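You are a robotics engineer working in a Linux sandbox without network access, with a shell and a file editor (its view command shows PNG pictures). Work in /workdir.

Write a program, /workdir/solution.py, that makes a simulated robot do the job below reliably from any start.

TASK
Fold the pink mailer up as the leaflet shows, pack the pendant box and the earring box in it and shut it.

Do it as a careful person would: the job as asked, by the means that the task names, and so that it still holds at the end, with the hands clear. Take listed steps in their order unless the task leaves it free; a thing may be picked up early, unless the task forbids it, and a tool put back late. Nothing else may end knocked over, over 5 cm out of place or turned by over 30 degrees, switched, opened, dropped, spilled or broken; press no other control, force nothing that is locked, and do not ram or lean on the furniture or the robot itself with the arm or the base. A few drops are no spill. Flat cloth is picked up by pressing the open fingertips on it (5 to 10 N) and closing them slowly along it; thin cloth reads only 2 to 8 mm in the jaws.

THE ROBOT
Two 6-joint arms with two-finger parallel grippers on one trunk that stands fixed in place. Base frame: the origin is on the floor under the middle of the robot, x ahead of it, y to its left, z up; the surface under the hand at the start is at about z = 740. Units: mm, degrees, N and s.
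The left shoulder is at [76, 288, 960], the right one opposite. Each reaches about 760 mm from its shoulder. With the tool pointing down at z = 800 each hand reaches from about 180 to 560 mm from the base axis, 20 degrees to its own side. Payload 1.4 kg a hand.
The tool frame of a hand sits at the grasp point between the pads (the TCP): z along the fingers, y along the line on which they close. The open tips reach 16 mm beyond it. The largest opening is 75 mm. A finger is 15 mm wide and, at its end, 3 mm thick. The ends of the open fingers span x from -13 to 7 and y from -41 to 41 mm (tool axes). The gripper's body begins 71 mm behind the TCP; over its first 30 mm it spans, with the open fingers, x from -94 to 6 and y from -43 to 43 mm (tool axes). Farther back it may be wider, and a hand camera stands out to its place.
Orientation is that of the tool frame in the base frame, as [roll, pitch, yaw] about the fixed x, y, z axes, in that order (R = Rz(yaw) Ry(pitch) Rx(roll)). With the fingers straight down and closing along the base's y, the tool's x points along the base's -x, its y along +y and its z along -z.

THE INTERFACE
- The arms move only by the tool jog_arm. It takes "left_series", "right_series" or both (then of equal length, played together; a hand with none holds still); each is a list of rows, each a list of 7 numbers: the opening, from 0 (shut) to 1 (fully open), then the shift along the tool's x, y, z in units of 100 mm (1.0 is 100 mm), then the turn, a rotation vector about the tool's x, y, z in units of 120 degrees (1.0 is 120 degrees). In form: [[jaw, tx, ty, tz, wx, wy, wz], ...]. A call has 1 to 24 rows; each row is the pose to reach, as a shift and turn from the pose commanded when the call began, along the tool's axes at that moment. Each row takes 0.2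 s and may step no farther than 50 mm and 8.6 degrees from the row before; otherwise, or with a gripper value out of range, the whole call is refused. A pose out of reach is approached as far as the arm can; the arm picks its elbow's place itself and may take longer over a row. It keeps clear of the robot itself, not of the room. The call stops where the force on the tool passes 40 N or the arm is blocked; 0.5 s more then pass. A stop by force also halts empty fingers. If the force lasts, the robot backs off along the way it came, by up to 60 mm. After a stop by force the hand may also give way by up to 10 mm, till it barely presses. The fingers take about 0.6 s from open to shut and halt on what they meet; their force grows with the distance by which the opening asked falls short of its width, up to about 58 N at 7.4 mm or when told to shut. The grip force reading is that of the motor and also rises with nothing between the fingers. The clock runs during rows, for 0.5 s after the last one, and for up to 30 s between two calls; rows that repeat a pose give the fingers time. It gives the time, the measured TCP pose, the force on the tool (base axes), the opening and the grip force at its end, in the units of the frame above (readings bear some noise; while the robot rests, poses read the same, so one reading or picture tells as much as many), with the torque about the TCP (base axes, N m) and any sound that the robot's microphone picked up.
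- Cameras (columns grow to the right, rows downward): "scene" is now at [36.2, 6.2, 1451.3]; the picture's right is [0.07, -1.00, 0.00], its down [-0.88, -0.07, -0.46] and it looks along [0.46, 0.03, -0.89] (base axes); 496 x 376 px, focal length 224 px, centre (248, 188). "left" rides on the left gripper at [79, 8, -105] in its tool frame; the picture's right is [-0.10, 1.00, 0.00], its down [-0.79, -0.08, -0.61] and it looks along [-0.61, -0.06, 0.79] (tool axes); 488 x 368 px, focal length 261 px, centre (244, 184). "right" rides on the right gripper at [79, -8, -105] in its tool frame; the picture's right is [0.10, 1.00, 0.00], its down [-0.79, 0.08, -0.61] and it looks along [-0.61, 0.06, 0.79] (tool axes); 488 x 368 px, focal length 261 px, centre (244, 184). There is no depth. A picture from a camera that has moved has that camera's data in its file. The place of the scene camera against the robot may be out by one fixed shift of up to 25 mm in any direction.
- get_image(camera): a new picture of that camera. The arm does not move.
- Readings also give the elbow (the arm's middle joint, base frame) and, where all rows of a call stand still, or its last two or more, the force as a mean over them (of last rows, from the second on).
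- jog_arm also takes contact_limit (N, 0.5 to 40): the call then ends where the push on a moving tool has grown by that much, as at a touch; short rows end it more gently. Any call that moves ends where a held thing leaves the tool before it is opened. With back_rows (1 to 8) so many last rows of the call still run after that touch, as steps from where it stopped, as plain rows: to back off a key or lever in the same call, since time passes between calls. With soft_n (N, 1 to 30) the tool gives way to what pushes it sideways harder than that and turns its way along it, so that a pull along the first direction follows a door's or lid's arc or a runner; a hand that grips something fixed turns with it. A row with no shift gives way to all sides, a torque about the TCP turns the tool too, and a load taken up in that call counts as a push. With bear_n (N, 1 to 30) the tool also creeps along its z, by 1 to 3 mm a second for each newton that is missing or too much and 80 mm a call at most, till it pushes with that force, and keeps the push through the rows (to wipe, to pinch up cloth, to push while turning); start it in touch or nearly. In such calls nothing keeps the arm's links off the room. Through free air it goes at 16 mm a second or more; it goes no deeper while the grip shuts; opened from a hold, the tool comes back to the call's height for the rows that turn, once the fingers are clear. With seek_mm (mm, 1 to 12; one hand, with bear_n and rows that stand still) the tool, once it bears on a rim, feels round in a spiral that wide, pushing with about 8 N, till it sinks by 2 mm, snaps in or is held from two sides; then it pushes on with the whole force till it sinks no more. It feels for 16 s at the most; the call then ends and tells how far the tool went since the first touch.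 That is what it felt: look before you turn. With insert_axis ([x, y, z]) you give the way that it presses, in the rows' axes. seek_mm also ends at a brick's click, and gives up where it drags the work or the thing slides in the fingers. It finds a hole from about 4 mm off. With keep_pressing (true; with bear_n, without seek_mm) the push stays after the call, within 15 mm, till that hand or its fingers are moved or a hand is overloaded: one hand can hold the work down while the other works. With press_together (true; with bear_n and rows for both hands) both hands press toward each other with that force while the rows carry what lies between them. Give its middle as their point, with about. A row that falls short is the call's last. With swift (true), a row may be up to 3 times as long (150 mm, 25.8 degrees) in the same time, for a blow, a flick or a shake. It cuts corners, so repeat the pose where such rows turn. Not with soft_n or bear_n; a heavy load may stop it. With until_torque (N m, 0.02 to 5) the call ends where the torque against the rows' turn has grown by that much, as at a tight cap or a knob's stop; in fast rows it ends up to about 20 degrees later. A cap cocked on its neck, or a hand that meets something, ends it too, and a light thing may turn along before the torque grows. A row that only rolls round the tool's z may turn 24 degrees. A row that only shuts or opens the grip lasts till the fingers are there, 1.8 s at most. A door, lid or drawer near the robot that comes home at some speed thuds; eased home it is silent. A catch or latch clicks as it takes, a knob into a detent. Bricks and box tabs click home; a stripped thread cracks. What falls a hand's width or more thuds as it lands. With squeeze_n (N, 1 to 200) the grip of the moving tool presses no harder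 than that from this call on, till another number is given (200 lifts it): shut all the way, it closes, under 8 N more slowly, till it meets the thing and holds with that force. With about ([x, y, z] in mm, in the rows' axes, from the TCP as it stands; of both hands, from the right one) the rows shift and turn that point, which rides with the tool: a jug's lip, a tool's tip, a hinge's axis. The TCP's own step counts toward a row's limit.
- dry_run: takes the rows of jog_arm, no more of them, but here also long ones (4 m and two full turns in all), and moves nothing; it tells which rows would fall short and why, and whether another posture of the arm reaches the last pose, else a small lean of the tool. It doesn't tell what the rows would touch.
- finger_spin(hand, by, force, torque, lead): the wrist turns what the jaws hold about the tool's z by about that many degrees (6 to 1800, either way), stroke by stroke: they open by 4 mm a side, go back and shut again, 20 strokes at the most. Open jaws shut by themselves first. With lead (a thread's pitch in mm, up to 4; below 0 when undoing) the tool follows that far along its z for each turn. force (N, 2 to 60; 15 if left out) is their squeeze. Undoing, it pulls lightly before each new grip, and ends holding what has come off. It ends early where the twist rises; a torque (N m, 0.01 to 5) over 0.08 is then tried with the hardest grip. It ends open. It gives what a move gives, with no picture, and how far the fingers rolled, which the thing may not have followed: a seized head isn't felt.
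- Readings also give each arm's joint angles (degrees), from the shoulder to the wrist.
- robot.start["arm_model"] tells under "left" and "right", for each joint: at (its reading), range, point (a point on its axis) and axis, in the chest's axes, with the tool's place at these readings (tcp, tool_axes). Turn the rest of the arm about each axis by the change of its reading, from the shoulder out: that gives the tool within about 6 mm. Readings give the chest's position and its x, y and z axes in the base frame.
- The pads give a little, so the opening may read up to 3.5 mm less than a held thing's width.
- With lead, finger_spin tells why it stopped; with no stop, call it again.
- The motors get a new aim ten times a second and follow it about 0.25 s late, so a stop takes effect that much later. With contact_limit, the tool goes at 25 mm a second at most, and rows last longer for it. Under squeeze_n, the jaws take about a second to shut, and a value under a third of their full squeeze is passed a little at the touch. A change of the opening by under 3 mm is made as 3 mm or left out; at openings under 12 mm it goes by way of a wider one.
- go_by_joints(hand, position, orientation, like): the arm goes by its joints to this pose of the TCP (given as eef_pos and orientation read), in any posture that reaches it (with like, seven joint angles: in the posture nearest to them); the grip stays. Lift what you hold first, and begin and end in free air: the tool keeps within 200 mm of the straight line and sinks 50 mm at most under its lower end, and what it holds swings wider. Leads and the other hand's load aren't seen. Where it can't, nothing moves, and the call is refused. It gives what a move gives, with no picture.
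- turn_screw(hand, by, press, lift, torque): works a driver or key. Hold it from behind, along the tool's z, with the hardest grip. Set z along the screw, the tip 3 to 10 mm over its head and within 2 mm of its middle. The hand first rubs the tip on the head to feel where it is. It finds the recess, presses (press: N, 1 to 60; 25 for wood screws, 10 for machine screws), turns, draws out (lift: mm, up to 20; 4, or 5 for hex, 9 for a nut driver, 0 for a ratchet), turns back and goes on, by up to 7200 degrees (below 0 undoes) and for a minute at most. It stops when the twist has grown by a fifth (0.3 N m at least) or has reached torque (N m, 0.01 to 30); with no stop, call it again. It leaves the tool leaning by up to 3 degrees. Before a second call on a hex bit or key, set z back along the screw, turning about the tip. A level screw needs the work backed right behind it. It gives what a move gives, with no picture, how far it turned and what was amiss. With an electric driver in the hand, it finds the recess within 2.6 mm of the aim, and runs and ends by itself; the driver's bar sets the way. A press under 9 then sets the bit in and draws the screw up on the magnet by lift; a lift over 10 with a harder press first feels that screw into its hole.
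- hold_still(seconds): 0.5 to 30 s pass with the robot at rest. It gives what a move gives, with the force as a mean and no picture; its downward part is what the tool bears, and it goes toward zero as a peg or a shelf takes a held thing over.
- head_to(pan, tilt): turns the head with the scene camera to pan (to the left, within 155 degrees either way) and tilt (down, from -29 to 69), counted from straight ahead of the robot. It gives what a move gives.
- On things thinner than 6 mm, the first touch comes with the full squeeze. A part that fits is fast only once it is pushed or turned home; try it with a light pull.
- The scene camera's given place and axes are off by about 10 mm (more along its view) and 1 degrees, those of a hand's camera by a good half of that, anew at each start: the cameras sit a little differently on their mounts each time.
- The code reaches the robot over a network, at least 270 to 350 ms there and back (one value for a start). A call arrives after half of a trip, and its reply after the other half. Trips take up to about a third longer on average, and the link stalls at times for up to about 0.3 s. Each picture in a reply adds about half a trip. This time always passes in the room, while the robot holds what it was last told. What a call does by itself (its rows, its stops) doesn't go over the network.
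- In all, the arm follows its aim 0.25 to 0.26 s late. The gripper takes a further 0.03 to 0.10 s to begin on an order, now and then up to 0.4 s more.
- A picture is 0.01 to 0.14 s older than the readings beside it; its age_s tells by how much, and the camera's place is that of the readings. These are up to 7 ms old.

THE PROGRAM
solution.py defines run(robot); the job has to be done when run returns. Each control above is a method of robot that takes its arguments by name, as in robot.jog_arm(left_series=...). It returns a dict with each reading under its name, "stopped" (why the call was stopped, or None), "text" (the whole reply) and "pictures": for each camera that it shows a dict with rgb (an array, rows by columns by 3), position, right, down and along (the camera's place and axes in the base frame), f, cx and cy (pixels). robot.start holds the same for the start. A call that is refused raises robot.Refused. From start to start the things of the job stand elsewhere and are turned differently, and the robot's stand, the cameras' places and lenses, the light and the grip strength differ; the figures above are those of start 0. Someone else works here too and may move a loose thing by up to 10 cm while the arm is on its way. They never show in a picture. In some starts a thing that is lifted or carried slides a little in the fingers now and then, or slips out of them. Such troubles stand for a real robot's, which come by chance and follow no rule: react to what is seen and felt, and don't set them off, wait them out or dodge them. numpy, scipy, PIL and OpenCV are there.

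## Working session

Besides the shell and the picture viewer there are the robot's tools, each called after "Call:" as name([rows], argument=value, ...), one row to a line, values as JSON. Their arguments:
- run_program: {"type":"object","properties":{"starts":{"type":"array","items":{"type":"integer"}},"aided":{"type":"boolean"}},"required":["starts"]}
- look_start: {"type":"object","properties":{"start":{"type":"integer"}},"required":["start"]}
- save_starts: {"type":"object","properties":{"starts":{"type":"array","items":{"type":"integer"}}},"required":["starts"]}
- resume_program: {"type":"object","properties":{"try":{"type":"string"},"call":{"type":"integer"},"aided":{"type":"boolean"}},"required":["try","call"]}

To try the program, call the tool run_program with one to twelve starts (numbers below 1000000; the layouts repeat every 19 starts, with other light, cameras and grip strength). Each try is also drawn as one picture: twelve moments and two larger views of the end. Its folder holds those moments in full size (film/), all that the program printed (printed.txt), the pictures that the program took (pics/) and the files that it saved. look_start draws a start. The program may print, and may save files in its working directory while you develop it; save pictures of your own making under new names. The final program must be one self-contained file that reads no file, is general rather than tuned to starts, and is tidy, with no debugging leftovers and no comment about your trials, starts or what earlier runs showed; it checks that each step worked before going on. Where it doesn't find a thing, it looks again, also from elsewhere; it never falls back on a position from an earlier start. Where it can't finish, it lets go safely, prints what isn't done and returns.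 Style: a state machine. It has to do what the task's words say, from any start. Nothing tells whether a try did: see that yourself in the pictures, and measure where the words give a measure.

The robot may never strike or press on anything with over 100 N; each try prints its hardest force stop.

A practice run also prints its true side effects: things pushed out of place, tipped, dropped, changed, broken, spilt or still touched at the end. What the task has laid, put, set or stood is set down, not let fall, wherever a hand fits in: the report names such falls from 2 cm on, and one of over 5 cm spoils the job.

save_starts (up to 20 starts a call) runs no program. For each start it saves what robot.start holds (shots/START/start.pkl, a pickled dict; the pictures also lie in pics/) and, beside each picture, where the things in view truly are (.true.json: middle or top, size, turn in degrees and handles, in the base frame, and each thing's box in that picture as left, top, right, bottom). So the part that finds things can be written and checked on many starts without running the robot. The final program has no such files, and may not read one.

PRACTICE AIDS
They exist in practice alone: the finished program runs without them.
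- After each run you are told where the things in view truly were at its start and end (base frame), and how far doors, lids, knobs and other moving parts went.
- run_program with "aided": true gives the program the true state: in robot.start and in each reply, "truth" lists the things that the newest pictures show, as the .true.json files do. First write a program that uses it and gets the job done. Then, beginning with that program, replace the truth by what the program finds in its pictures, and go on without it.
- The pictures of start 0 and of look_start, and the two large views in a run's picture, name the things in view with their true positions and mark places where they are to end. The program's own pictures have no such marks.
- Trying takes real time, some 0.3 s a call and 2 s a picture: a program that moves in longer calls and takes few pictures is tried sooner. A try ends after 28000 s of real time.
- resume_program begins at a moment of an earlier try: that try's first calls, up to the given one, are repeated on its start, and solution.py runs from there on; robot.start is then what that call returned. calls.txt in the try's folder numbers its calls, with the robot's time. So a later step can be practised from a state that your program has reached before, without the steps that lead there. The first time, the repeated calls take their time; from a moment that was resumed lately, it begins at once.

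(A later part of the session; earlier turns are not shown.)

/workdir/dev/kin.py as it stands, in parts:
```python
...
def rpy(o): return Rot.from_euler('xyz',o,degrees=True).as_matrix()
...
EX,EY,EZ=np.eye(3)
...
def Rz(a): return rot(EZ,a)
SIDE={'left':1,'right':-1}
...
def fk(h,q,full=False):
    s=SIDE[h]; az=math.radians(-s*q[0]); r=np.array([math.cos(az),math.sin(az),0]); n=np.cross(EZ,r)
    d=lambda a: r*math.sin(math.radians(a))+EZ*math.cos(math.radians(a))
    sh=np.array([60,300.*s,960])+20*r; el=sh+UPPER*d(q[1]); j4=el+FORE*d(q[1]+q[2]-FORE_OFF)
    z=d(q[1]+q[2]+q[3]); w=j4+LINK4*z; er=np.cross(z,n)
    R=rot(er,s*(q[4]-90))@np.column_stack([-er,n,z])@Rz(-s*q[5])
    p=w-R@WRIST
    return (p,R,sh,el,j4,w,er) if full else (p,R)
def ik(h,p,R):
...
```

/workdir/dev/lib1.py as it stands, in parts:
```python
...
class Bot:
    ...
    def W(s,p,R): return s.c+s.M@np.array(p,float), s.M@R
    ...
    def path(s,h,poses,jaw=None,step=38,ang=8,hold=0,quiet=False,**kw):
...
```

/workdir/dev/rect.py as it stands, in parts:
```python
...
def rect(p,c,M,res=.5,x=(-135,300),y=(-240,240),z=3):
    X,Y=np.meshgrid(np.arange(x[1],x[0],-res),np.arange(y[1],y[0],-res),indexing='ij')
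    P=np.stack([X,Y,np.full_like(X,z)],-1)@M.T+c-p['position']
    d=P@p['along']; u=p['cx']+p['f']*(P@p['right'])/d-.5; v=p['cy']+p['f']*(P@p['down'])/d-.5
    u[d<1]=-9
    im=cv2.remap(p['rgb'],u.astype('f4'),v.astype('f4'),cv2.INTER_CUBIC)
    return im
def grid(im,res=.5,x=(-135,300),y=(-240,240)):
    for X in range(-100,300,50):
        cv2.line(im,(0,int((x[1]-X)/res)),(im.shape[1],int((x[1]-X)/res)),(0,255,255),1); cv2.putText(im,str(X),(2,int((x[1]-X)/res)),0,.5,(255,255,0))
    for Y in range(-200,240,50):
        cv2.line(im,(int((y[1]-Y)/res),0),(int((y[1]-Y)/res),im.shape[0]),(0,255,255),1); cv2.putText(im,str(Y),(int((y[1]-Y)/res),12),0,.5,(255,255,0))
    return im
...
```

View /workdir/v/a.png

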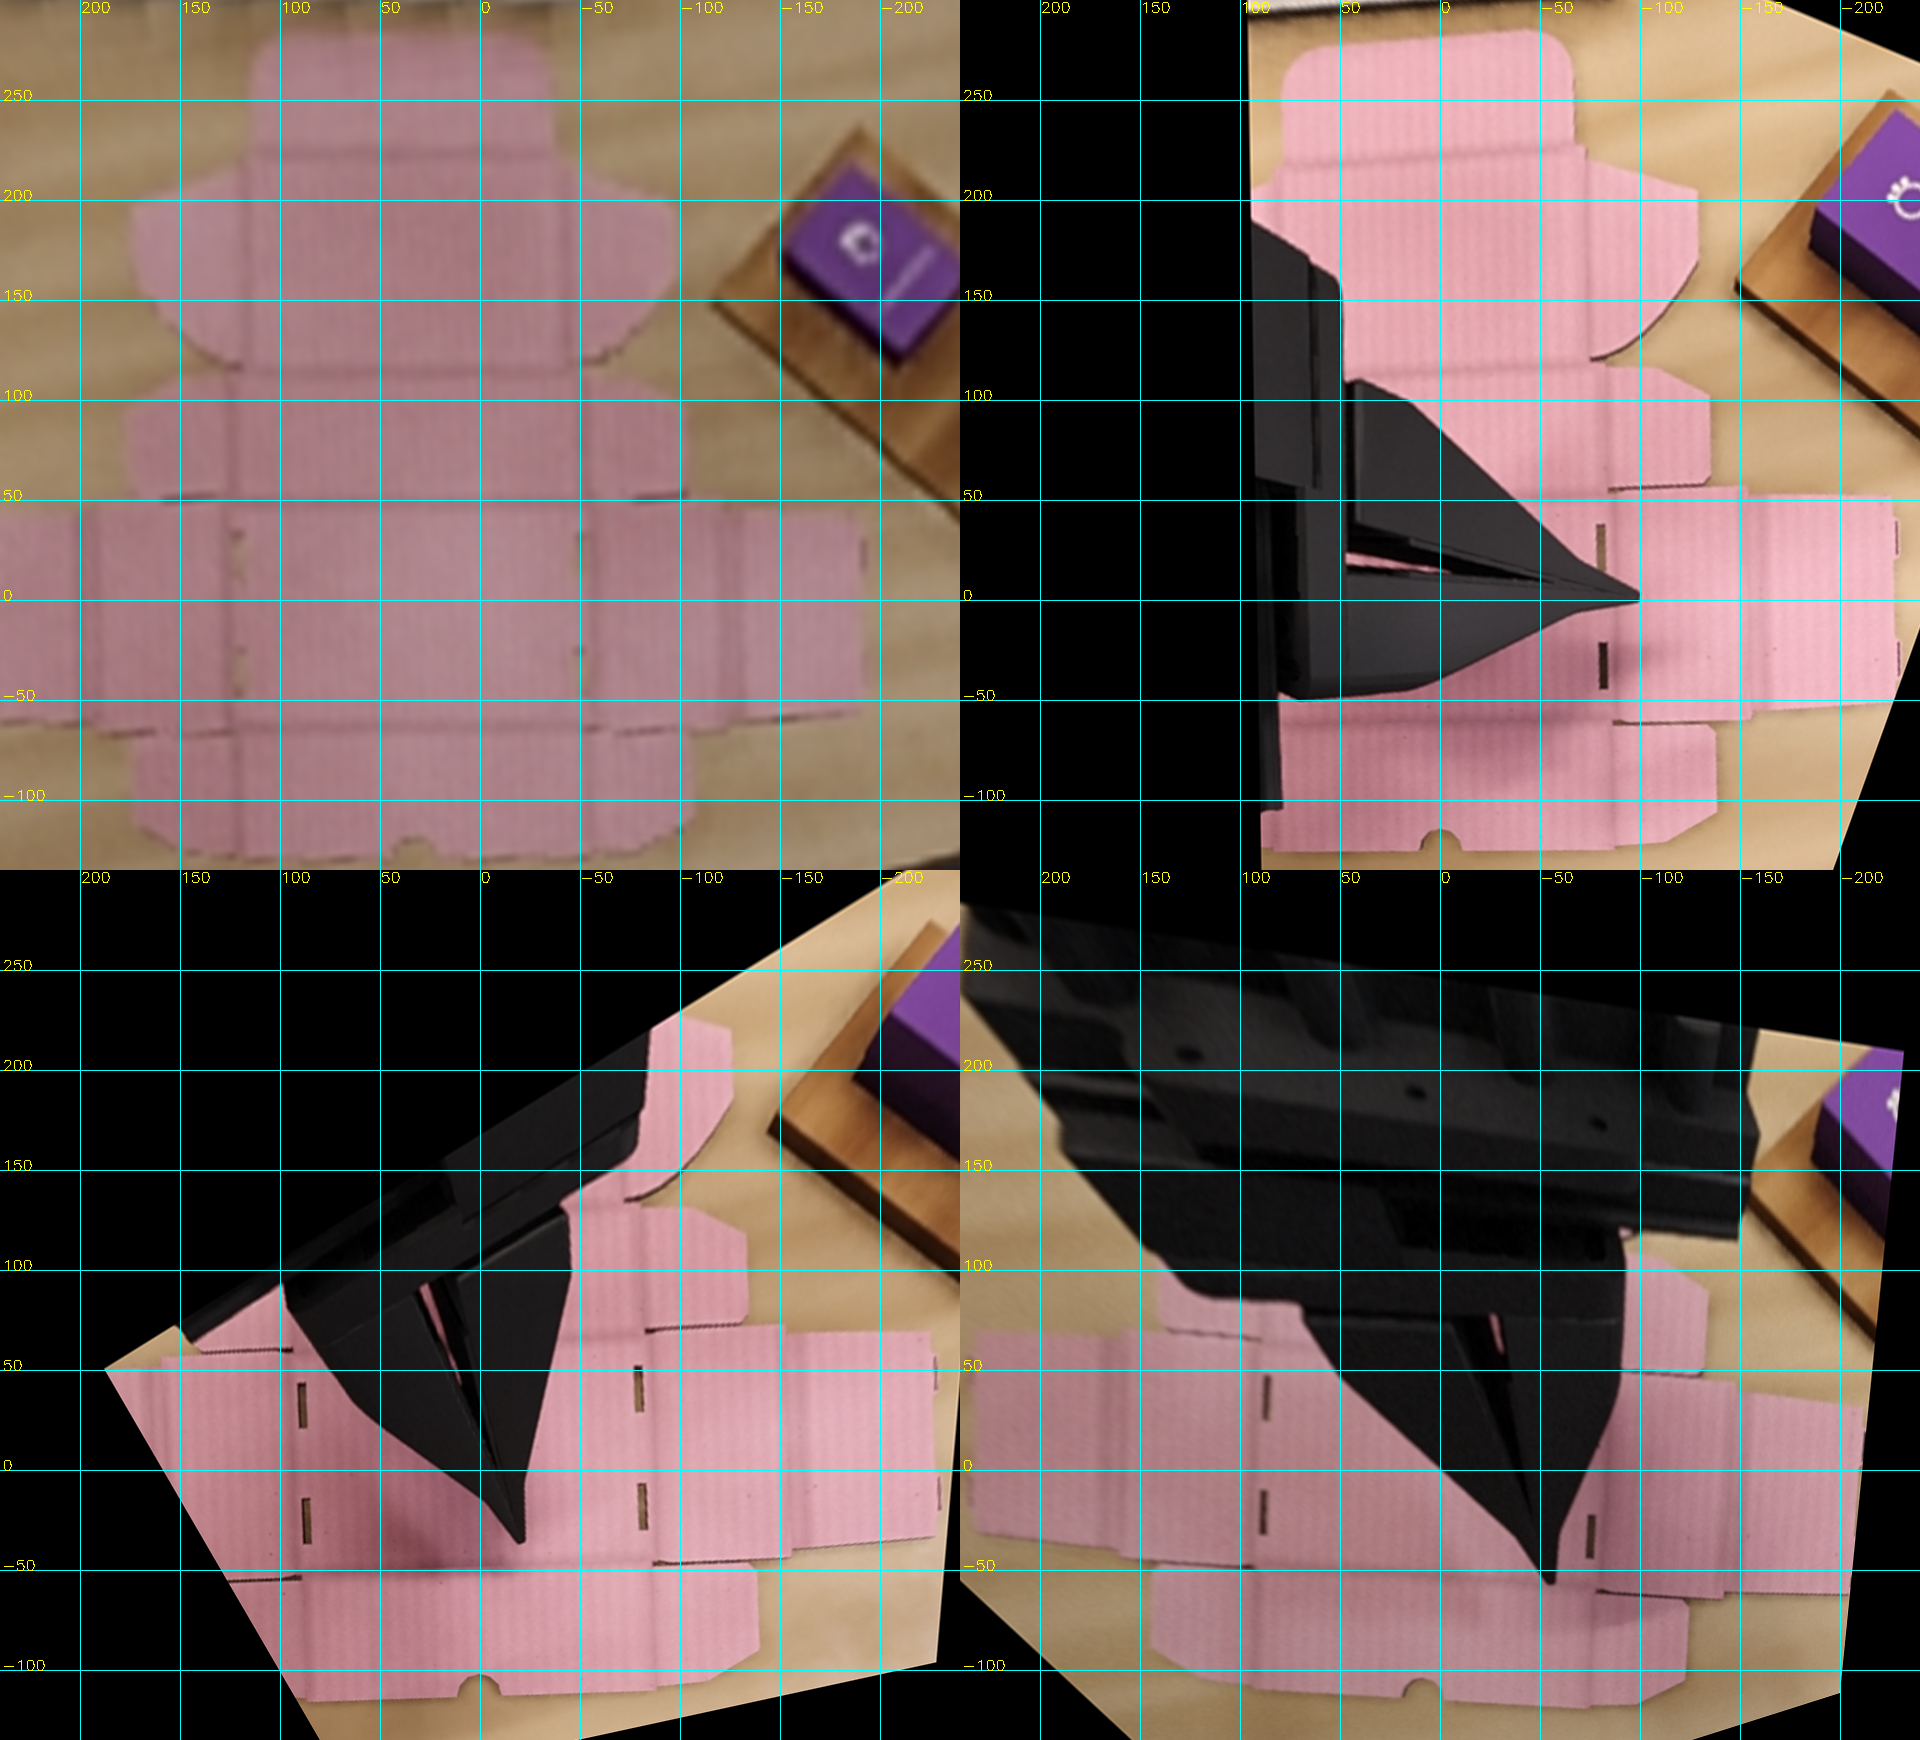

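```bash
cd /workdir; cat > dev/flatfit.py <<'E'
import pickle,numpy as np,cv2,sys
sys.path.insert(0,'dev')
from kin import *
from scipy.ndimage import map_coordinates, gaussian_filter1d
from scipy.optimize import least_squares
np.set_printoptions(precision=2,suppress=True,linewidth=200)
# half outline, counter-clockwise pieces (inside on the left when X right, Y up)
HALF=[[(281,0),(281,51),(279.3,59.4),(274.6,66.6),(267.4,71.3),(259,73),(223,73)],
 [(218,77.4),(203,132),(168,132),(154,122),(140,111),(129,100),(122,89),(119,77.4)],
 [(116,84.4),(115,109),(101,132),(60,132),(56,128),(56,84.4)],
 [(54,88),(54,151)],[(52,151),(50,220),(38,220)],[(18,220),(-18,220)],[(-38,220),(-50,220),(-52,151)],[(-54,151),(-54,88)],
 [(-56,84.4),(-56,128),(-60,132),(-101,132),(-115,109),(-116,84.4)],[(-117.5,84.4),(-117.5,10),(-110.4,7.1),(-107.5,0)],
 [(18,79),(18,83),(40,83),(40,79),(18,79)],[(-40,79),(-40,83),(-18,83),(-18,79),(-40,79)]]
def samples(H,step=3):
    P=[];N=[];I=[]
    for k,c in enumerate(H):
        c=np.array(c,float)
        for j,(a,b) in enumerate(zip(c[:-1],c[1:])):
            L=np.linalg.norm(b-a); n=max(1,int((L-2)/step)); d=(b-a)/L
            for t in (np.arange(n)+.5)/n:
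                for s in (1,-1):
                    P.append([*((a+(b-a)*t)*[1,s]),3]);N.append([d[1],-d[0]*s,0]);I.append((k,j,t))
    return np.array(P),np.array(N),np.array(I)
def cam(p): return np.array(p['position'],float),Rot.from_matrix(np.column_stack([p['right'],p['down'],p['along']])).as_matrix()
def proj(P,c,R,p):
    q=(P-c)@R; z=np.maximum(q[...,2:],1); return q[...,:2]/z*p['f']+[p['cx']-.5,p['cy']-.5]
def pink(rgb):
    f=cv2.GaussianBlur(rgb.astype('f4'),(0,0),.7)+4
    return (np.log(f[...,2]/f[...,1])>-.1)&(np.log(f[...,0]/f[...,1])>.15)&(f[...,0]>60)&(f[...,0]>f[...,2])
def measure(p,c,R,P,N,rng):
    rgb=p['rgb'].astype('f4'); u=proj(P,c,R,p); T=np.cross(N,[0,0,1]); t=proj(P+T*.1,c,R,p)-u; t/=np.linalg.norm(t,axis=1)[:,None]+1e-9
    n=np.c_[-t[:,1],t[:,0]]; n*=np.sign(np.sum(n*(proj(P+N*.1,c,R,p)-u),1))[:,None]
    s=np.arange(-rng-3,rng+3.01,.5); U=u[:,None]+n[:,None]*s[:,None]
    get=lambda im:cv2.remap(im,U[...,0].astype('f4'),U[...,1].astype('f4'),cv2.INTER_LINEAR,borderMode=cv2.BORDER_REPLICATE)
    B=get(rgb[...,2]); M=get(pink(p['rgb']).astype('f4'))
    dark=cv2.morphologyEx((rgb.max(2)<70).astype('u1'),cv2.MORPH_OPEN,np.ones((7,7),'u1')); dark[:150]=0
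    D=get(cv2.dilate(dark,np.ones((9,9),'u1')).astype('f4'))
    g=-gaussian_filter1d(B,1.5,axis=1,order=1); g/=np.roll(B,4,1)+10
    sc=g*(np.roll(M,4,1)>.5)*(D==0)*((U[...,0]>2)&(U[...,0]<485)&(U[...,1]>2)&(U[...,1]<365)); sc[:,:6]=0; sc[:,-6:]=0
    k=np.argmax(np.minimum(sc,.06+sc*.1)*(1-.5*np.abs(s)/rng),1); i=np.arange(len(k)); G=-gaussian_filter1d(B,1.5,axis=1,order=1)
    ok=sc[i,k]>.02
    for _ in range(3): k=np.clip(k+(G[i,np.minimum(k+1,len(s)-1)]>G[i,k]).astype(int)-(G[i,k-1]>G[i,k]),1,len(s)-2)
    a,b,c_=G[i,k-1],G[i,k],G[i,k+1]; d=s[k]+.25*np.clip((a-c_)/(a-2*b+c_-1e-9),-2,2)
    ok&=((P-c)@R[:,2]>30)
    return u+n*d[:,None],n,ok
def fit(p,c,R,P,N,ranges=(40,30,20,12,8,4,3,3)):
    c0,R0=c,R; x=np.zeros(6); piv=c0+R0[:,2]*130
    def pose(x):
        Q=Rot.from_rotvec(np.radians(x[3:])).as_matrix(); return piv+Q@(c0-piv)+x[:3],Q@R0
    for rng in ranges:
        m,n,ok=measure(p,*pose(x),P,N,rng)
        f=lambda x:np.r_[np.sum((proj(P[ok],*pose(x),p)-m[ok])*n[ok],1),x/[10,10,10,4,4,4]*rng/4]
        x=least_squares(f,x,loss='cauchy',f_scale=rng/6).x
    r=f(x)[:-6]
    return *pose(x),m,n,ok,r
def load(run):
    out=[]
    for e in pickle.load(open(run+'/log.pkl','rb')):
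        if e[0] in SIDE: out.append((e[0],e[1]['pictures'][e[0]],e[2],e[3]))
    return out
if __name__=='__main__':
    V=load('runs/011_start4'); C=np.array([424,-25,740.]);M=Rz(-15)
    P,N,I=samples(HALF); ims=[]; res=[]
    for h,p,last,cmd in V:
        c,R=cam(p); c=M.T@(c-C); R=M.T@R
        c1,R1,m,n,ok,r=fit(p,c,R,P,N); res.append((c1,R1))
        dR=np.degrees(Rot.from_matrix(R1@R.T).as_rotvec())
        tip=M.T@(np.array(last[h+'_eef_pos'])-C)
        print(h[0],ok.sum(),'med %.2f'%np.median(np.abs(r)),'rot',M@dR,'tcp',M@(c1+R1@R.T@(tip-c)-tip))
        im=p['rgb'].copy()
        for u,o in zip(proj(P,c1,R1,p),ok):
            if abs(u).max()<1000: cv2.circle(im,tuple(np.round(u).astype(int)),1,(0,255,0) if o else (0,0,255),-1)
        ims.append(cv2.resize(im,None,fx=.5,fy=.5,interpolation=cv2.INTER_AREA))
    pickle.dump(res,open('v/fit11.pkl','wb'))
    cv2.imwrite('v/a.png',np.vstack([np.hstack(ims[i:i+8]) for i in range(0,40,8)])[...,::-1])
E
python3 dev/flatfit.py
```

```text
l 315 med 0.33 rot [ 1.76  0.47 -1.86] tcp [-5.4   2.17 -8.63]
l 382 med 0.49 rot [ 2.09 -0.35 -1.3 ] tcp [ 3.87 -3.55 -7.44]
l 216 med 0.30 rot [ 2.56  0.06 -1.4 ] tcp [ 2.89 -6.13 -8.07]
l 204 med 0.42 rot [ 1.23 -0.68 -0.96] tcp [ -4.14   7.26 -16.89]
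l 373 med 0.39 rot [ 2.35  0.26 -1.2 ] tcp [ -8.85   3.61 -10.24]
l 183 med 0.30 rot [ 1.47 -0.42 -1.39] tcp [ -3.01  12.86 -11.77]
l 212 med 0.52 rot [ 1.67 -1.7  -3.14] tcp [-3.1  -8.91 -4.93]
l 513 med 0.54 rot [ 2.36  0.67 -1.2 ] tcp [-5.41  5.23 -9.11]
l 277 med 0.53 rot [ 1.64  0.9  -1.97] tcp [ -2.43   2.91 -11.93]
l 410 med 0.60 rot [ 2.46 -0.13 -1.84] tcp [ -0.38  11.66 -11.64]
l 189 med 0.70 rot [ 1.35 -0.75 -2.07] tcp [-1.15 -3.13 -9.93]
l 339 med 0.72 rot [ 1.72  0.02 -1.71] tcp [-2.21  0.68 -8.59]
l 232 med 0.51 rot [ 2.07 -2.07 -3.42] tcp [-3.43 -7.22 -7.84]
l 389 med 0.57 rot [ 2.19  0.16 -1.62] tcp [ -2.25   3.41 -12.33]
l 372 med 0.52 rot [ 2.13  0.61 -2.01] tcp [  0.47   4.26 -12.36]
l 393 med 0.64 rot [ 1.78 -0.06 -2.44] tcp [ -1.83   0.4  -11.29]
l 367 med 0.80 rot [ 1.54 -0.32 -2.22] tcp [-4.77 -2.7  -8.1 ]
l 237 med 0.29 rot [ 2.26  0.43 -1.65] tcp [  3.02  -2.69 -10.94]
l 279 med 0.48 rot [ 3.34  2.05 -1.79] tcp [ 8.61 11.44 -9.93]
l 390 med 0.69 rot [ 0.59 -0.75 -2.  ] tcp [-7.11 -1.01 -6.75]
r 244 med 0.69 rot [-3.18 -0.63  1.27] tcp [  2.27 -17.2   -3.23]
r 421 med 0.72 rot [-1.89  1.9   3.24] tcp [ 1.17 -6.89  7.07]
r 168 med 0.54 rot [0.79 3.57 2.78] tcp [ 12.39 -12.43   6.6 ]
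r 310 med 0.44 rot [-2.51  2.37  3.67] tcp [-2.76 -8.79 -6.09]
r 377 med 0.58 rot [-3.74  2.96  2.82] tcp [  2.06 -11.37  -2.22]
r 213 med 0.48 rot [-1.49  3.22  3.37] tcp [ 9.83 -3.78  5.75]
r 246 med 0.56 rot [-0.81  1.86  3.06] tcp [1.61 0.25 9.98]
r 442 med 0.57 rot [-2.88  1.41  2.97] tcp [-1.64 -6.22  0.96]
r 182 med 0.59 rot [0.33 1.53 2.83] tcp [ 2.34 -1.97  9.67]
r 221 med 0.23 rot [-0.66  4.14  3.16] tcp [  6.23 -14.49   6.39]
r 270 med 0.29 rot [-1.18  2.19  3.69] tcp [-3.43 -6.99 -0.18]
r 366 med 0.50 rot [-1.73  1.93  3.32] tcp [-3.97 -5.37  1.13]
r 374 med 0.52 rot [-3.24  1.49  3.27] tcp [  2.88 -14.67  -3.72]
r 217 med 0.23 rot [-2.32  0.21  2.29] tcp [  4.03 -14.6   -0.85]
r 217 med 0.46 rot [-1.17  0.86  1.63] tcp [  5.67 -14.07  -0.33]
r 188 med 0.42 rot [-1.87  1.11  3.34] tcp [-0.52 -8.91 -1.21]
r 319 med 0.65 rot [-2.39  1.86  2.93] tcp [  3.76 -10.91   7.02]
r 246 med 0.32 rot [-5.45  3.84  1.91] tcp [-0.71 -2.64  8.79]
r 232 med 0.38 rot [-3.41  2.15  3.64] tcp [ 10.51 -10.74   7.19]
r 459 med 0.56 rot [-1.72  2.02  2.98] tcp [-0.47 -6.58  8.18]
```

```bash
cd /workdir; cat > dev/bundle.py <<'E'
from flatfit import *
V=load('runs/011_start4'); res=pickle.load(open('v/fit11.pkl','rb'))
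P,N,I=samples(HALF); keys=sorted({(int(a),int(b)) for a,b,_ in I}); ki=np.array([keys.index((int(a),int(b))) for a,b,_ in I])
off=np.zeros((len(keys),2))
def cur(): return P+N*(off[ki,0]*(1-I[:,2])+off[ki,1]*I[:,2])[:,None]
for it in range(8):
    Q=cur(); A=[[] for _ in keys]; tot=[]
    for i,(h,p,last,cmd) in enumerate(V):
        c,R,m,n,ok,r=fit(p,*res[i],Q,N,(4,3)); res[i]=(c,R); tot+=list(np.abs(r))
        sc=np.sum((proj(Q+N*.1,c,R,p)-proj(Q,c,R,p))*n,1)*10
        for j,rr in zip(np.where(ok)[0],r): A[ki[j]].append((I[j,2],-rr,sc[j]))
    for k,a in enumerate(A):
        if len(a)<5: continue
        t,r,s=np.array(a).T
        off[k]+=least_squares(lambda x:np.r_[(x[0]*(1-t)+x[1]*t)*s-r,(x[0]-x[1]+off[k,0]-off[k,1])*.7],[0,0],loss='cauchy',f_scale=.5).x
    print(np.median(tot))
for k,o,a in zip(keys,off,A): print(HALF[k[0]][k[1]],HALF[k[0]][k[1]+1],o,len(a))
pickle.dump((res,cur()),open('v/fit11b.pkl','wb'))
from rect import rect,grid
S=[];W=[]
for (h,p,last,cmd),(c,R) in zip(V,res):
    q=dict(p,position=c,right=R[:,0],down=R[:,1],along=R[:,2])
    dark=cv2.morphologyEx((p['rgb'].max(2)<75).astype('u1'),cv2.MORPH_OPEN,np.ones((7,7),'u1')); dark[:140]=0
    good=np.repeat((1-cv2.dilate(dark,np.ones((7,7),'u1')))[...,None],3,2).astype('f4'); good[:2]=0;good[-2:]=0;good[:,:2]=0;good[:,-2:]=0
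    X,Y=np.meshgrid(np.arange(300,-135,-.25),np.arange(240,-240,-.25),indexing='ij')
    w=rect(dict(q,rgb=good),np.zeros(3),np.eye(3),.25)[...,0].clip(0,1)*(c[2]/((X-c[0])**2+(Y-c[1])**2+c[2]**2)*100)**2
    im=rect(q,np.zeros(3),np.eye(3),.25)*w[...,None].astype('f4')
    S=im if not len(S) else S+im; W=w if not len(W) else W+w
im=(S/(W[...,None]+1e-12)).clip(0,255).astype('u1').copy(); cv2.imwrite('v/mosaic.png',im[...,::-1])
cv2.imwrite('v/a.png',grid(im,.25)[:,:1100,::-1])
E
cd dev; ln -sf ../runs runs; ln -sf ../v v; ln -sf ../shots shots; python3 bundle.py
```

```text
0.4977864667309306
0.3122194428717331
0.2282234884587353
0.17147053881243368
0.14826323444946585
0.13849104043325522
0.13240027596993997
0.129055654104499
(281, 0) (281, 51) [-0.25 -0.25] 542
(281, 51) (279.3, 59.4) [-0.28 -0.33] 60
(279.3, 59.4) (274.6, 66.6) [-0.44 -0.57] 60
(274.6, 66.6) (267.4, 71.3) [-0.49 -0.37] 61
(267.4, 71.3) (259, 73) [-0.32 -0.37] 62
(259, 73) (223, 73) [-0.23 -0.23] 357
(218, 77.4) (203, 132) [-1.37 -5.58] 523
(203, 132) (168, 132) [-0.78 -0.62] 314
(168, 132) (154, 122) [0.81 1.98] 154
(154, 122) (140, 111) [2.01 1.7 ] 170
(140, 111) (129, 100) [1.63 0.83] 150
(129, 100) (122, 89) [ 0.75 -0.15] 116
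(122, 89) (119, 77.4) [-0.04 -0.98] 119
(116, 84.4) (115, 109) [-0.51 -1.36] 287
(115, 109) (101, 132) [-0.76  0.13] 352
(101, 132) (60, 132) [3.1  2.99] 578
(60, 132) (56, 128) [0.58 0.58] 45
(56, 128) (56, 84.4) [-1.7  -1.23] 653
(54, 88) (54, 151) [0.92 1.57] 962
(52, 151) (50, 220) [-0.65 -1.48] 812
(50, 220) (38, 220) [-0.78 -0.62] 74
(18, 220) (-18, 220) [-0.76 -0.89] 255
(-38, 220) (-50, 220) [-0.75 -1.43] 38
(-50, 220) (-52, 151) [-1.65 -0.28] 557
(-54, 151) (-54, 88) [1.76 1.57] 834
(-56, 84.4) (-56, 128) [-1.43 -1.59] 611
(-56, 128) (-60, 132) [0.55 0.55] 36
(-60, 132) (-101, 132) [2.75 2.62] 403
(-101, 132) (-115, 109) [-0.25 -1.04] 245
(-115, 109) (-116, 84.4) [-1.5  -0.82] 233
(-117.5, 84.4) (-117.5, 10) [-0.4  -0.38] 908
(-117.5, 10) (-110.4, 7.1) [-1.41 -1.41] 45
(-110.4, 7.1) (-107.5, 0) [-1.73 -1.73] 46
(18, 79) (18, 83) [-1.03 -1.03] 53
(18, 83) (40, 83) [-0.86 -0.83] 322
(40, 83) (40, 79) [0.49 0.49] 55
(40, 79) (18, 79) [0.58 0.57] 329
(-40, 79) (-40, 83) [0.23 0.23] 58
(-40, 83) (-18, 83) [-0.78 -0.81] 342
(-18, 83) (-18, 79) [-0.72 -0.72] 59
(-18, 79) (-40, 79) [0.55 0.53] 347
```

View /workdir/v/a.png

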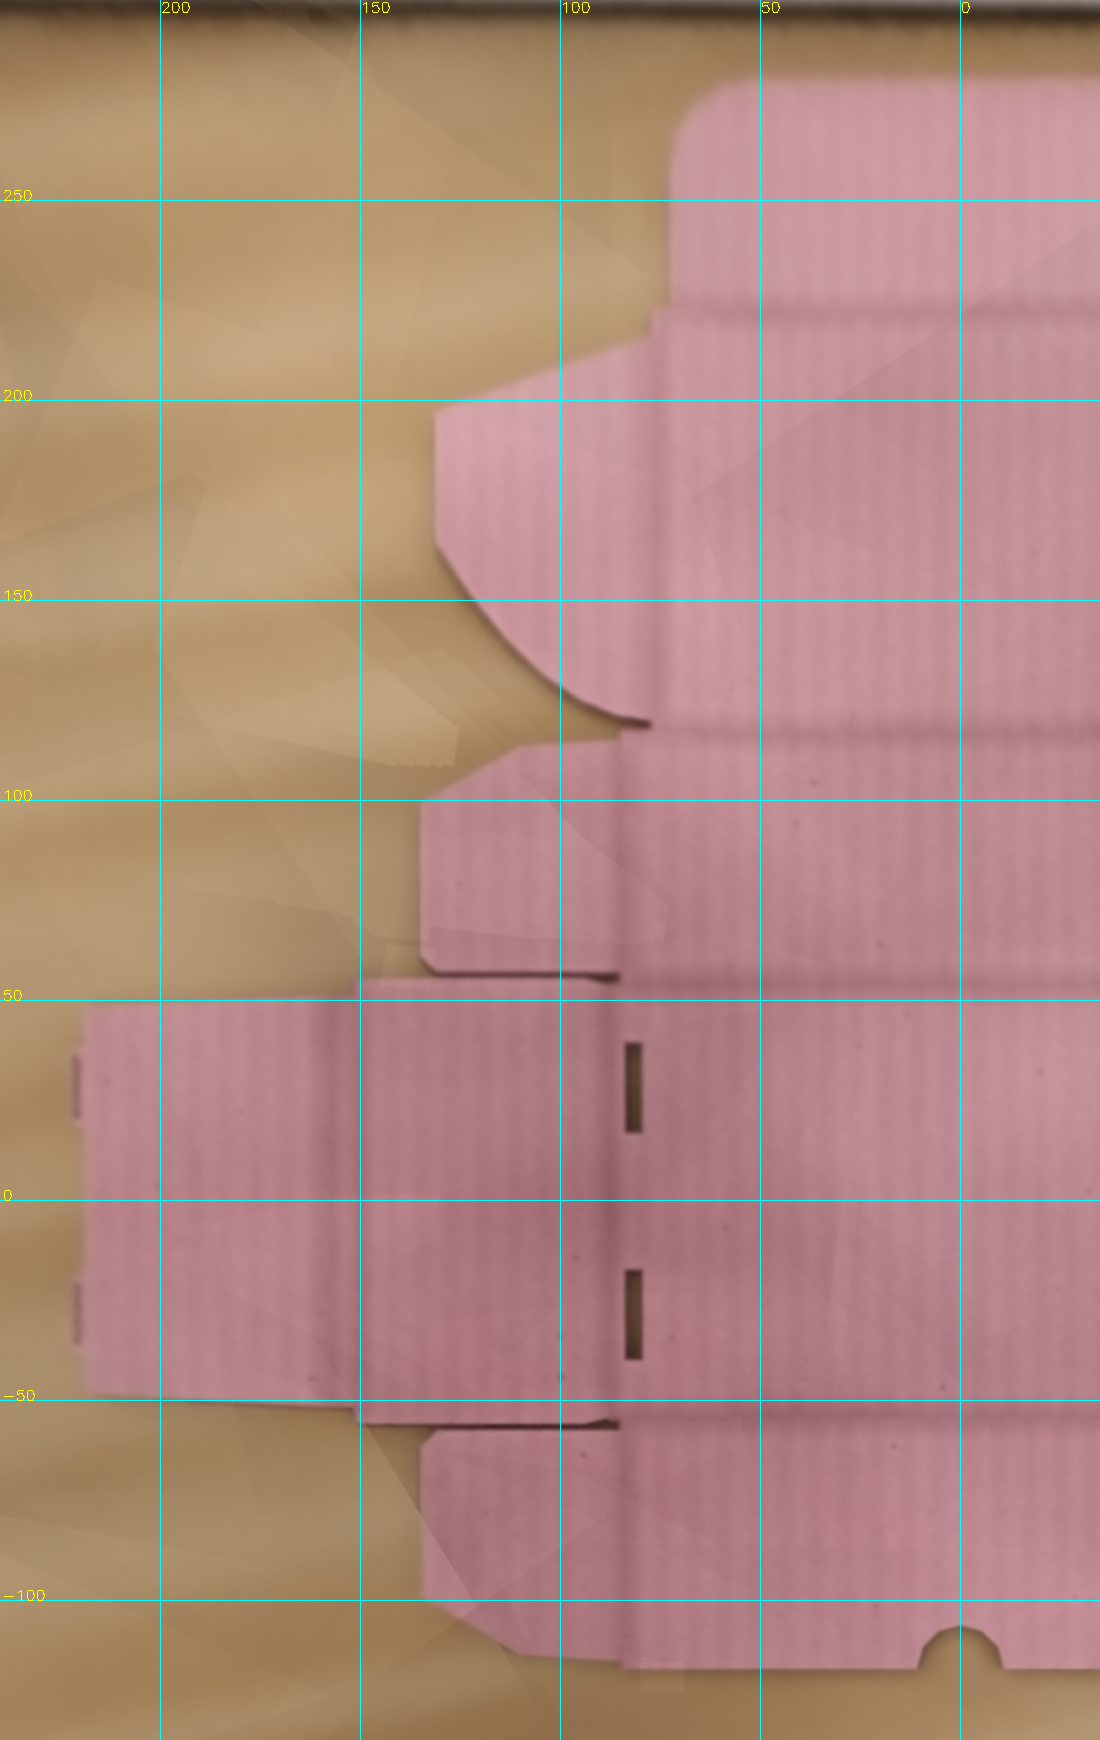

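```bash
cd /workdir/dev; cat > err.py <<'E'
from flatfit import *
V=load('runs/011_start4'); res,_=pickle.load(open('v/fit11b.pkl','rb')); C=np.array([424,-25,740.]);M=Rz(-15)
def RV(v): return Rot.from_rotvec(np.radians(v)).as_matrix()
def grav(h,q):
    p,R,sh,el,j4,w,er=fk(h,q,True); s=SIDE[h]; az=math.radians(-s*q[0]); n=np.array([-math.sin(az),math.cos(az),0])
    ax=[-s*EZ,n,n,n,s*er,-s*R[:,2]]; at=[sh,sh,el,j4,w,w]
    ms=[(1,1.3,(sh+el)/2),(2,.9,(el+j4)/2),(3,.45,(j4+w)/2),(4,.4,w+R[:,2]*30),(5,.55,w+R[:,2]*90+R[:,0]*10)]
    return np.array([sum(m*9.81*np.cross((c-at[j])/1000,-EZ)@ax[j] for k,m,c in ms if k>=j) for j in range(6)])
for H in SIDE:
    D=[]
    for (h,p,last,cmd),(c1,R1) in zip(V,res):
        if h!=H: continue
        t=np.array(last[h+'_eef_pos']);T=rpy(last[h+'_orientation']); c,R=cam(p)
        q=ik(h,t,T); qc=ik(h,cmd[h][0]-cmd[h][1]@[-2,0,16],cmd[h][1])
        D.append((q,T.T@(c-t),T.T@R,M@c1+C,M@R1,grav(h,q),q-qc))
    mc=np.mean([d[1] for d in D],0); mR=Rot.from_matrix([d[2] for d in D]).mean().as_matrix(); print('mount spread',np.std([d[1] for d in D],0))
    def resid(x,use):
        out=[]
        for q,_,_,c1,R1,g,e in D:
            dq=x[0:6]+use[0]*x[12:18]*g+use[1]*x[18:24]*np.tanh(g/.05)
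            t,T=fk(H,q+dq); t=RV(x[27:30]*use[2])@(t-C)+C+x[24:27]*use[2]
            T=RV(x[27:30]*use[2])@T
            c=t+T@(mc+x[6:9]); R=T@RV(x[9:12])@mR
            dR=np.degrees(Rot.from_matrix(R1@R.T).as_rotvec())
            out.append(np.r_[c1+R1@R.T@(t-c)-t,dR*3])
        return np.array(out)
    for use in ((0,0,0),(1,0,0),(1,0,1),(0,1,0),(1,1,0),(1,1,1)):
        r=least_squares(lambda x:np.r_[resid(x,use).ravel(),x*.03],np.zeros(30),loss='soft_l1'); x=r.x; E=resid(x,use)
        print(H,use,'rms',E.std(0)/[1,1,1,3,3,3],'\n   off',x[:6],'mount',x[6:12],'\n   flex',x[12:18],'lash',x[18:24],'base',x[24:])
    print(np.c_[E,[d[5] for d in D]])
E
python3 err.py
```

```text
mount spread [0.47 0.74 0.2 ]
left (0, 0, 0) rms [1.21 2.08 1.2  0.18 0.25 0.14] 
   off [-0.27  1.33 -1.7   1.97  1.23 -1.28] mount [ 6.55 -3.88  5.46  0.35 -0.02  0.96] 
   flex [0. 0. 0. 0. 0. 0.] lash [0. 0. 0. 0. 0. 0.] base [0. 0. 0. 0. 0. 0.]
left (1, 0, 0) rms [0.89 1.9  1.13 0.25 0.11 0.14] 
   off [-0.25  1.51 -2.18  2.12  1.17  0.46] mount [ 6.51  0.23  7.04  0.28 -0.06  2.68] 
   flex [ 0.   -0.02  0.04  1.08  0.05 -0.11] lash [0. 0. 0. 0. 0. 0.] base [0. 0. 0. 0. 0. 0.]
left (1, 0, 1) rms [0.64 0.74 0.26 0.11 0.11 0.16] 
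   off [-0.51  0.12  0.22  1.72  0.63 -1.66] mount [ 6.87 -5.02  7.1   0.33 -0.   -0.07] 
   flex [-0.    0.07 -0.03  0.89  1.65  1.39] lash [-0.  0.  0.  0.  0. -0.] base [ 7.47 -6.73  6.16 -0.2  -1.35 -0.83]
left (0, 1, 0) rms [1.06 1.78 1.22 0.25 0.12 0.14] 
   off [-0.24  0.63 -0.92  2.    1.15  2.19] mount [ 5.91  4.18  6.67  0.26 -0.09  4.4 ] 
   flex [ 0.  0. -0.  0. -0. -0.] lash [-0.    0.63 -0.92  0.34 -0.06  0.05] base [0. 0. 0. 0. 0. 0.]
left (1, 1, 0) rms [0.86 1.79 1.14 0.24 0.13 0.14] 
   off [-0.24  0.8  -1.02  2.06  1.15  1.07] mount [ 6.3   1.68  6.85  0.25 -0.07  3.29] 
   flex [-0.   -0.03  0.02  0.73  1.06  0.54] lash [-0.    0.8  -1.02  0.14 -0.19 -0.03] base [0. 0. 0. 0. 0. 0.]
left (1, 1, 1) rms [0.66 0.71 0.26 0.11 0.11 0.15] 
   off [-0.5   0.04  0.11  1.69  0.62 -1.56] mount [ 6.84 -4.79  7.1   0.31 -0.01  0.01] 
   flex [ 0.    0.06 -0.03  0.69  2.01  1.25] lash [-0.    0.04  0.11  0.08 -0.09  0.  ] base [ 7.08 -6.37  5.28 -0.12 -1.24 -0.83]
[[-0.2  -0.42  0.28  0.31 -0.3   0.09  0.   10.63  4.52  0.07  0.02 -0.  ]
 [ 1.02  1.52  0.1  -0.15  0.23 -0.13  0.    9.92  4.56  0.51  0.29 -0.01]
 [-0.3  -0.32  0.09 -0.26 -0.06 -0.46  0.    7.08  3.95  0.63  0.07 -0.02]
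 [ 0.37  0.65 -0.36 -0.96 -0.16  0.15  0.   12.19  5.16  0.59 -0.07  0.01]
 [-0.94 -0.7   0.27  0.76 -0.26  0.21  0.   10.73  4.88  0.34  0.07  0.  ]
 [-0.77 -0.43  0.17 -0.13  0.09 -0.05  0.   11.14  4.57  0.06 -0.14  0.01]
 [-0.63 -0.58  0.04  0.07 -0.27 -0.77  0.   11.42  4.3  -0.25  0.23  0.01]
 [ 0.78  0.61  0.1   0.35  0.32  0.71  0.    7.73  4.65  0.51  0.09  0.  ]
 [ 0.79  0.39  0.35 -0.02  0.49  0.34  0.   10.1   4.44  0.32 -0.03  0.  ]
 [-0.16 -0.14 -0.29  0.17 -0.57 -0.1   0.   11.22  4.58  0.04 -0.31  0.03]
 [-0.39 -0.17 -0.13  0.3   0.34 -0.76  0.   10.12  4.1  -0.11  0.16  0.01]
 [ 1.26  1.13 -0.23 -0.06  0.22  0.61  0.   10.24  4.27  0.09  0.14 -0.01]
 [-0.6  -0.8   0.44  0.06 -0.3  -0.65  0.   11.24  4.54 -0.01  0.08  0.  ]
 [ 0.52  0.25 -0.49  0.02  0.05  0.3   0.   10.41  4.64  0.17 -0.12  0.01]
 [ 0.85  0.06  0.18 -0.49  0.27  0.01  0.   10.5   4.73  0.27 -0.11  0.  ]
 [-0.79 -0.81  0.18 -0.02 -0.06 -0.7   0.   10.4   4.44 -0.03 -0.1   0.  ]
 [-0.24 -0.55 -0.19 -0.03 -0.44 -0.35  0.   11.08  4.39 -0.15  0.13  0.  ]
 [ 0.37  0.99 -0.08 -0.16  0.2   0.46  0.   11.41  4.81  0.27 -0.   -0.01]
 [ 0.15  1.05 -0.42 -0.19  0.74  0.59  0.    9.7   4.57  0.27 -0.07  0.01]
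 [-0.54 -0.64 -0.05 -0.4  -0.09 -0.32  0.   11.42  4.25 -0.26  0.24 -0.01]]
mount spread [0.83 0.66 0.31]
right (0, 0, 0) rms [1.7  2.82 1.85 0.2  0.25 0.18] 
   off [-0.86  2.09 -2.68  3.27  0.18 -5.02] mount [ 1.49  3.08 -8.99  0.46  0.57  0.92] 
   flex [0. 0. 0. 0. 0. 0.] lash [0. 0. 0. 0. 0. 0.] base [0. 0. 0. 0. 0. 0.]
right (1, 0, 0) rms [1.45 2.55 0.98 0.24 0.15 0.18] 
   off [-0.88  3.49 -5.26  3.37  0.2  -2.66] mount [ 1.41 -2.35 -8.2   0.39  0.58 -1.44] 
   flex [-0.   -0.15  0.56  0.51 -0.18  2.33] lash [0. 0. 0. 0. 0. 0.] base [0. 0. 0. 0. 0. 0.]
right (1, 0, 1) rms [0.46 0.62 0.46 0.1  0.14 0.15] 
   off [-1.37 -0.49  0.3   2.87 -0.56 -3.87] mount [ 1.04  1.65 -7.64  0.47  0.46  0.1 ] 
   flex [-0.    0.07  0.14  0.6   1.22  3.12] lash [-0.  0. -0. -0.  0.  0.] base [13.55  9.86  2.82  0.05 -1.45  0.78]
right (0, 1, 0) rms [1.57 2.65 1.73 0.18 0.14 0.18] 
   off [-0.88  0.97 -1.47  3.59  0.2  -3.75] mount [ 1.52  0.03 -6.79  0.41  0.58 -0.32] 
   flex [-0. -0.  0.  0.  0.  0.] lash [-0.    0.97 -1.47  0.36  0.01  0.3 ] base [0. 0. 0. 0. 0. 0.]
right (1, 1, 0) rms [1.42 2.54 0.96 0.22 0.15 0.18] 
   off [-0.87  1.73 -2.54  3.35  0.18 -2.83] mount [ 1.38 -1.88 -8.24  0.36  0.57 -1.26] 
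   flex [-0.   -0.15  0.52  0.53 -1.34  0.82] lash [ 0.    1.73 -2.55 -0.    0.26  0.09] base [0. 0. 0. 0. 0. 0.]
right (1, 1, 1) rms [0.49 0.6  0.42 0.09 0.13 0.15] 
   off [-1.36 -0.27  0.26  2.82 -0.56 -4.19] mount [ 1.06  2.32 -7.71  0.45  0.45  0.4 ] 
   flex [0.   0.07 0.09 0.41 0.51 2.29] lash [-0.   -0.27  0.26  0.09  0.15  0.06] base [13.3   9.69  2.54  0.02 -1.38  0.75]
[[ 0.08 -1.29  0.84  0.23  0.34 -0.36  0.   10.38  4.79  0.69  0.2  -0.01]
 [-0.54  0.43 -0.22 -0.19  0.41  0.59  0.    8.43  3.83 -0.08  0.18 -0.01]
 [ 0.19 -0.24 -0.3   0.02  0.2  -0.68  0.   10.4   4.04 -0.36  0.03 -0.01]
 [ 0.11  0.47  0.22  0.16  0.2   0.29  0.    6.8   4.4   0.58 -0.11 -0.02]
 [ 1.22 -0.89  0.41  0.34  0.09 -0.35  0.    7.91  4.37  0.32 -0.16 -0.01]
 [-0.08  0.81  0.03 -0.22  0.12  0.59  0.    7.85  4.09 -0.2  -0.06 -0.01]
 [-0.22  0.44 -0.4  -0.41 -0.55  0.6   0.    9.02  3.95 -0.27  0.25  0.  ]
 [ 0.07  0.09 -0.65  0.28 -0.08  0.29  0.    9.45  4.45 -0.03  0.06  0.  ]
 [-0.33 -0.17  0.73  0.28 -0.28  0.43  0.    9.98  4.02 -0.07  0.29  0.01]
 [ 0.29 -0.94 -0.46 -0.18  0.07 -0.44  0.    9.59  4.33  0.17  0.27 -0.02]
 [-0.04  0.91 -0.29  0.24  0.11  0.66  0.    9.17  4.41  0.1   0.03 -0.  ]
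 [-0.05 -0.05 -0.47 -0.29 -0.11  0.14  0.    7.61  4.5   0.22  0.12 -0.01]
 [ 0.84 -0.22  0.68  0.33  0.71 -0.32  0.    7.91  4.36  0.57  0.02 -0.01]
 [ 0.28 -0.72  0.09  0.46  0.21 -0.45  0.   10.35  4.94  0.43  0.02  0.02]
 [-0.49 -0.48 -0.09  0.16 -0.33 -0.14  0.   11.03  4.63  0.05  0.01  0.  ]
 [-0.69  0.36 -0.25 -0.21 -0.25  0.38  0.    9.58  4.69  0.43  0.26 -0.02]
 [ 0.64  0.1   0.31  0.1   0.7  -0.7   0.    8.06  4.31  0.03  0.06 -0.01]
 [-0.32  0.09 -0.15 -0.52 -0.61  0.16  0.   11.23  4.59  0.02 -0.32  0.03]
 [ 0.19  0.03 -0.16  0.01  0.48 -0.39  0.    8.3   4.47  0.06  0.11 -0.01]
 [-0.82  0.86  0.43 -0.06 -0.54  0.44  0.   10.89  4.53 -0.03  0.   -0.  ]]
```

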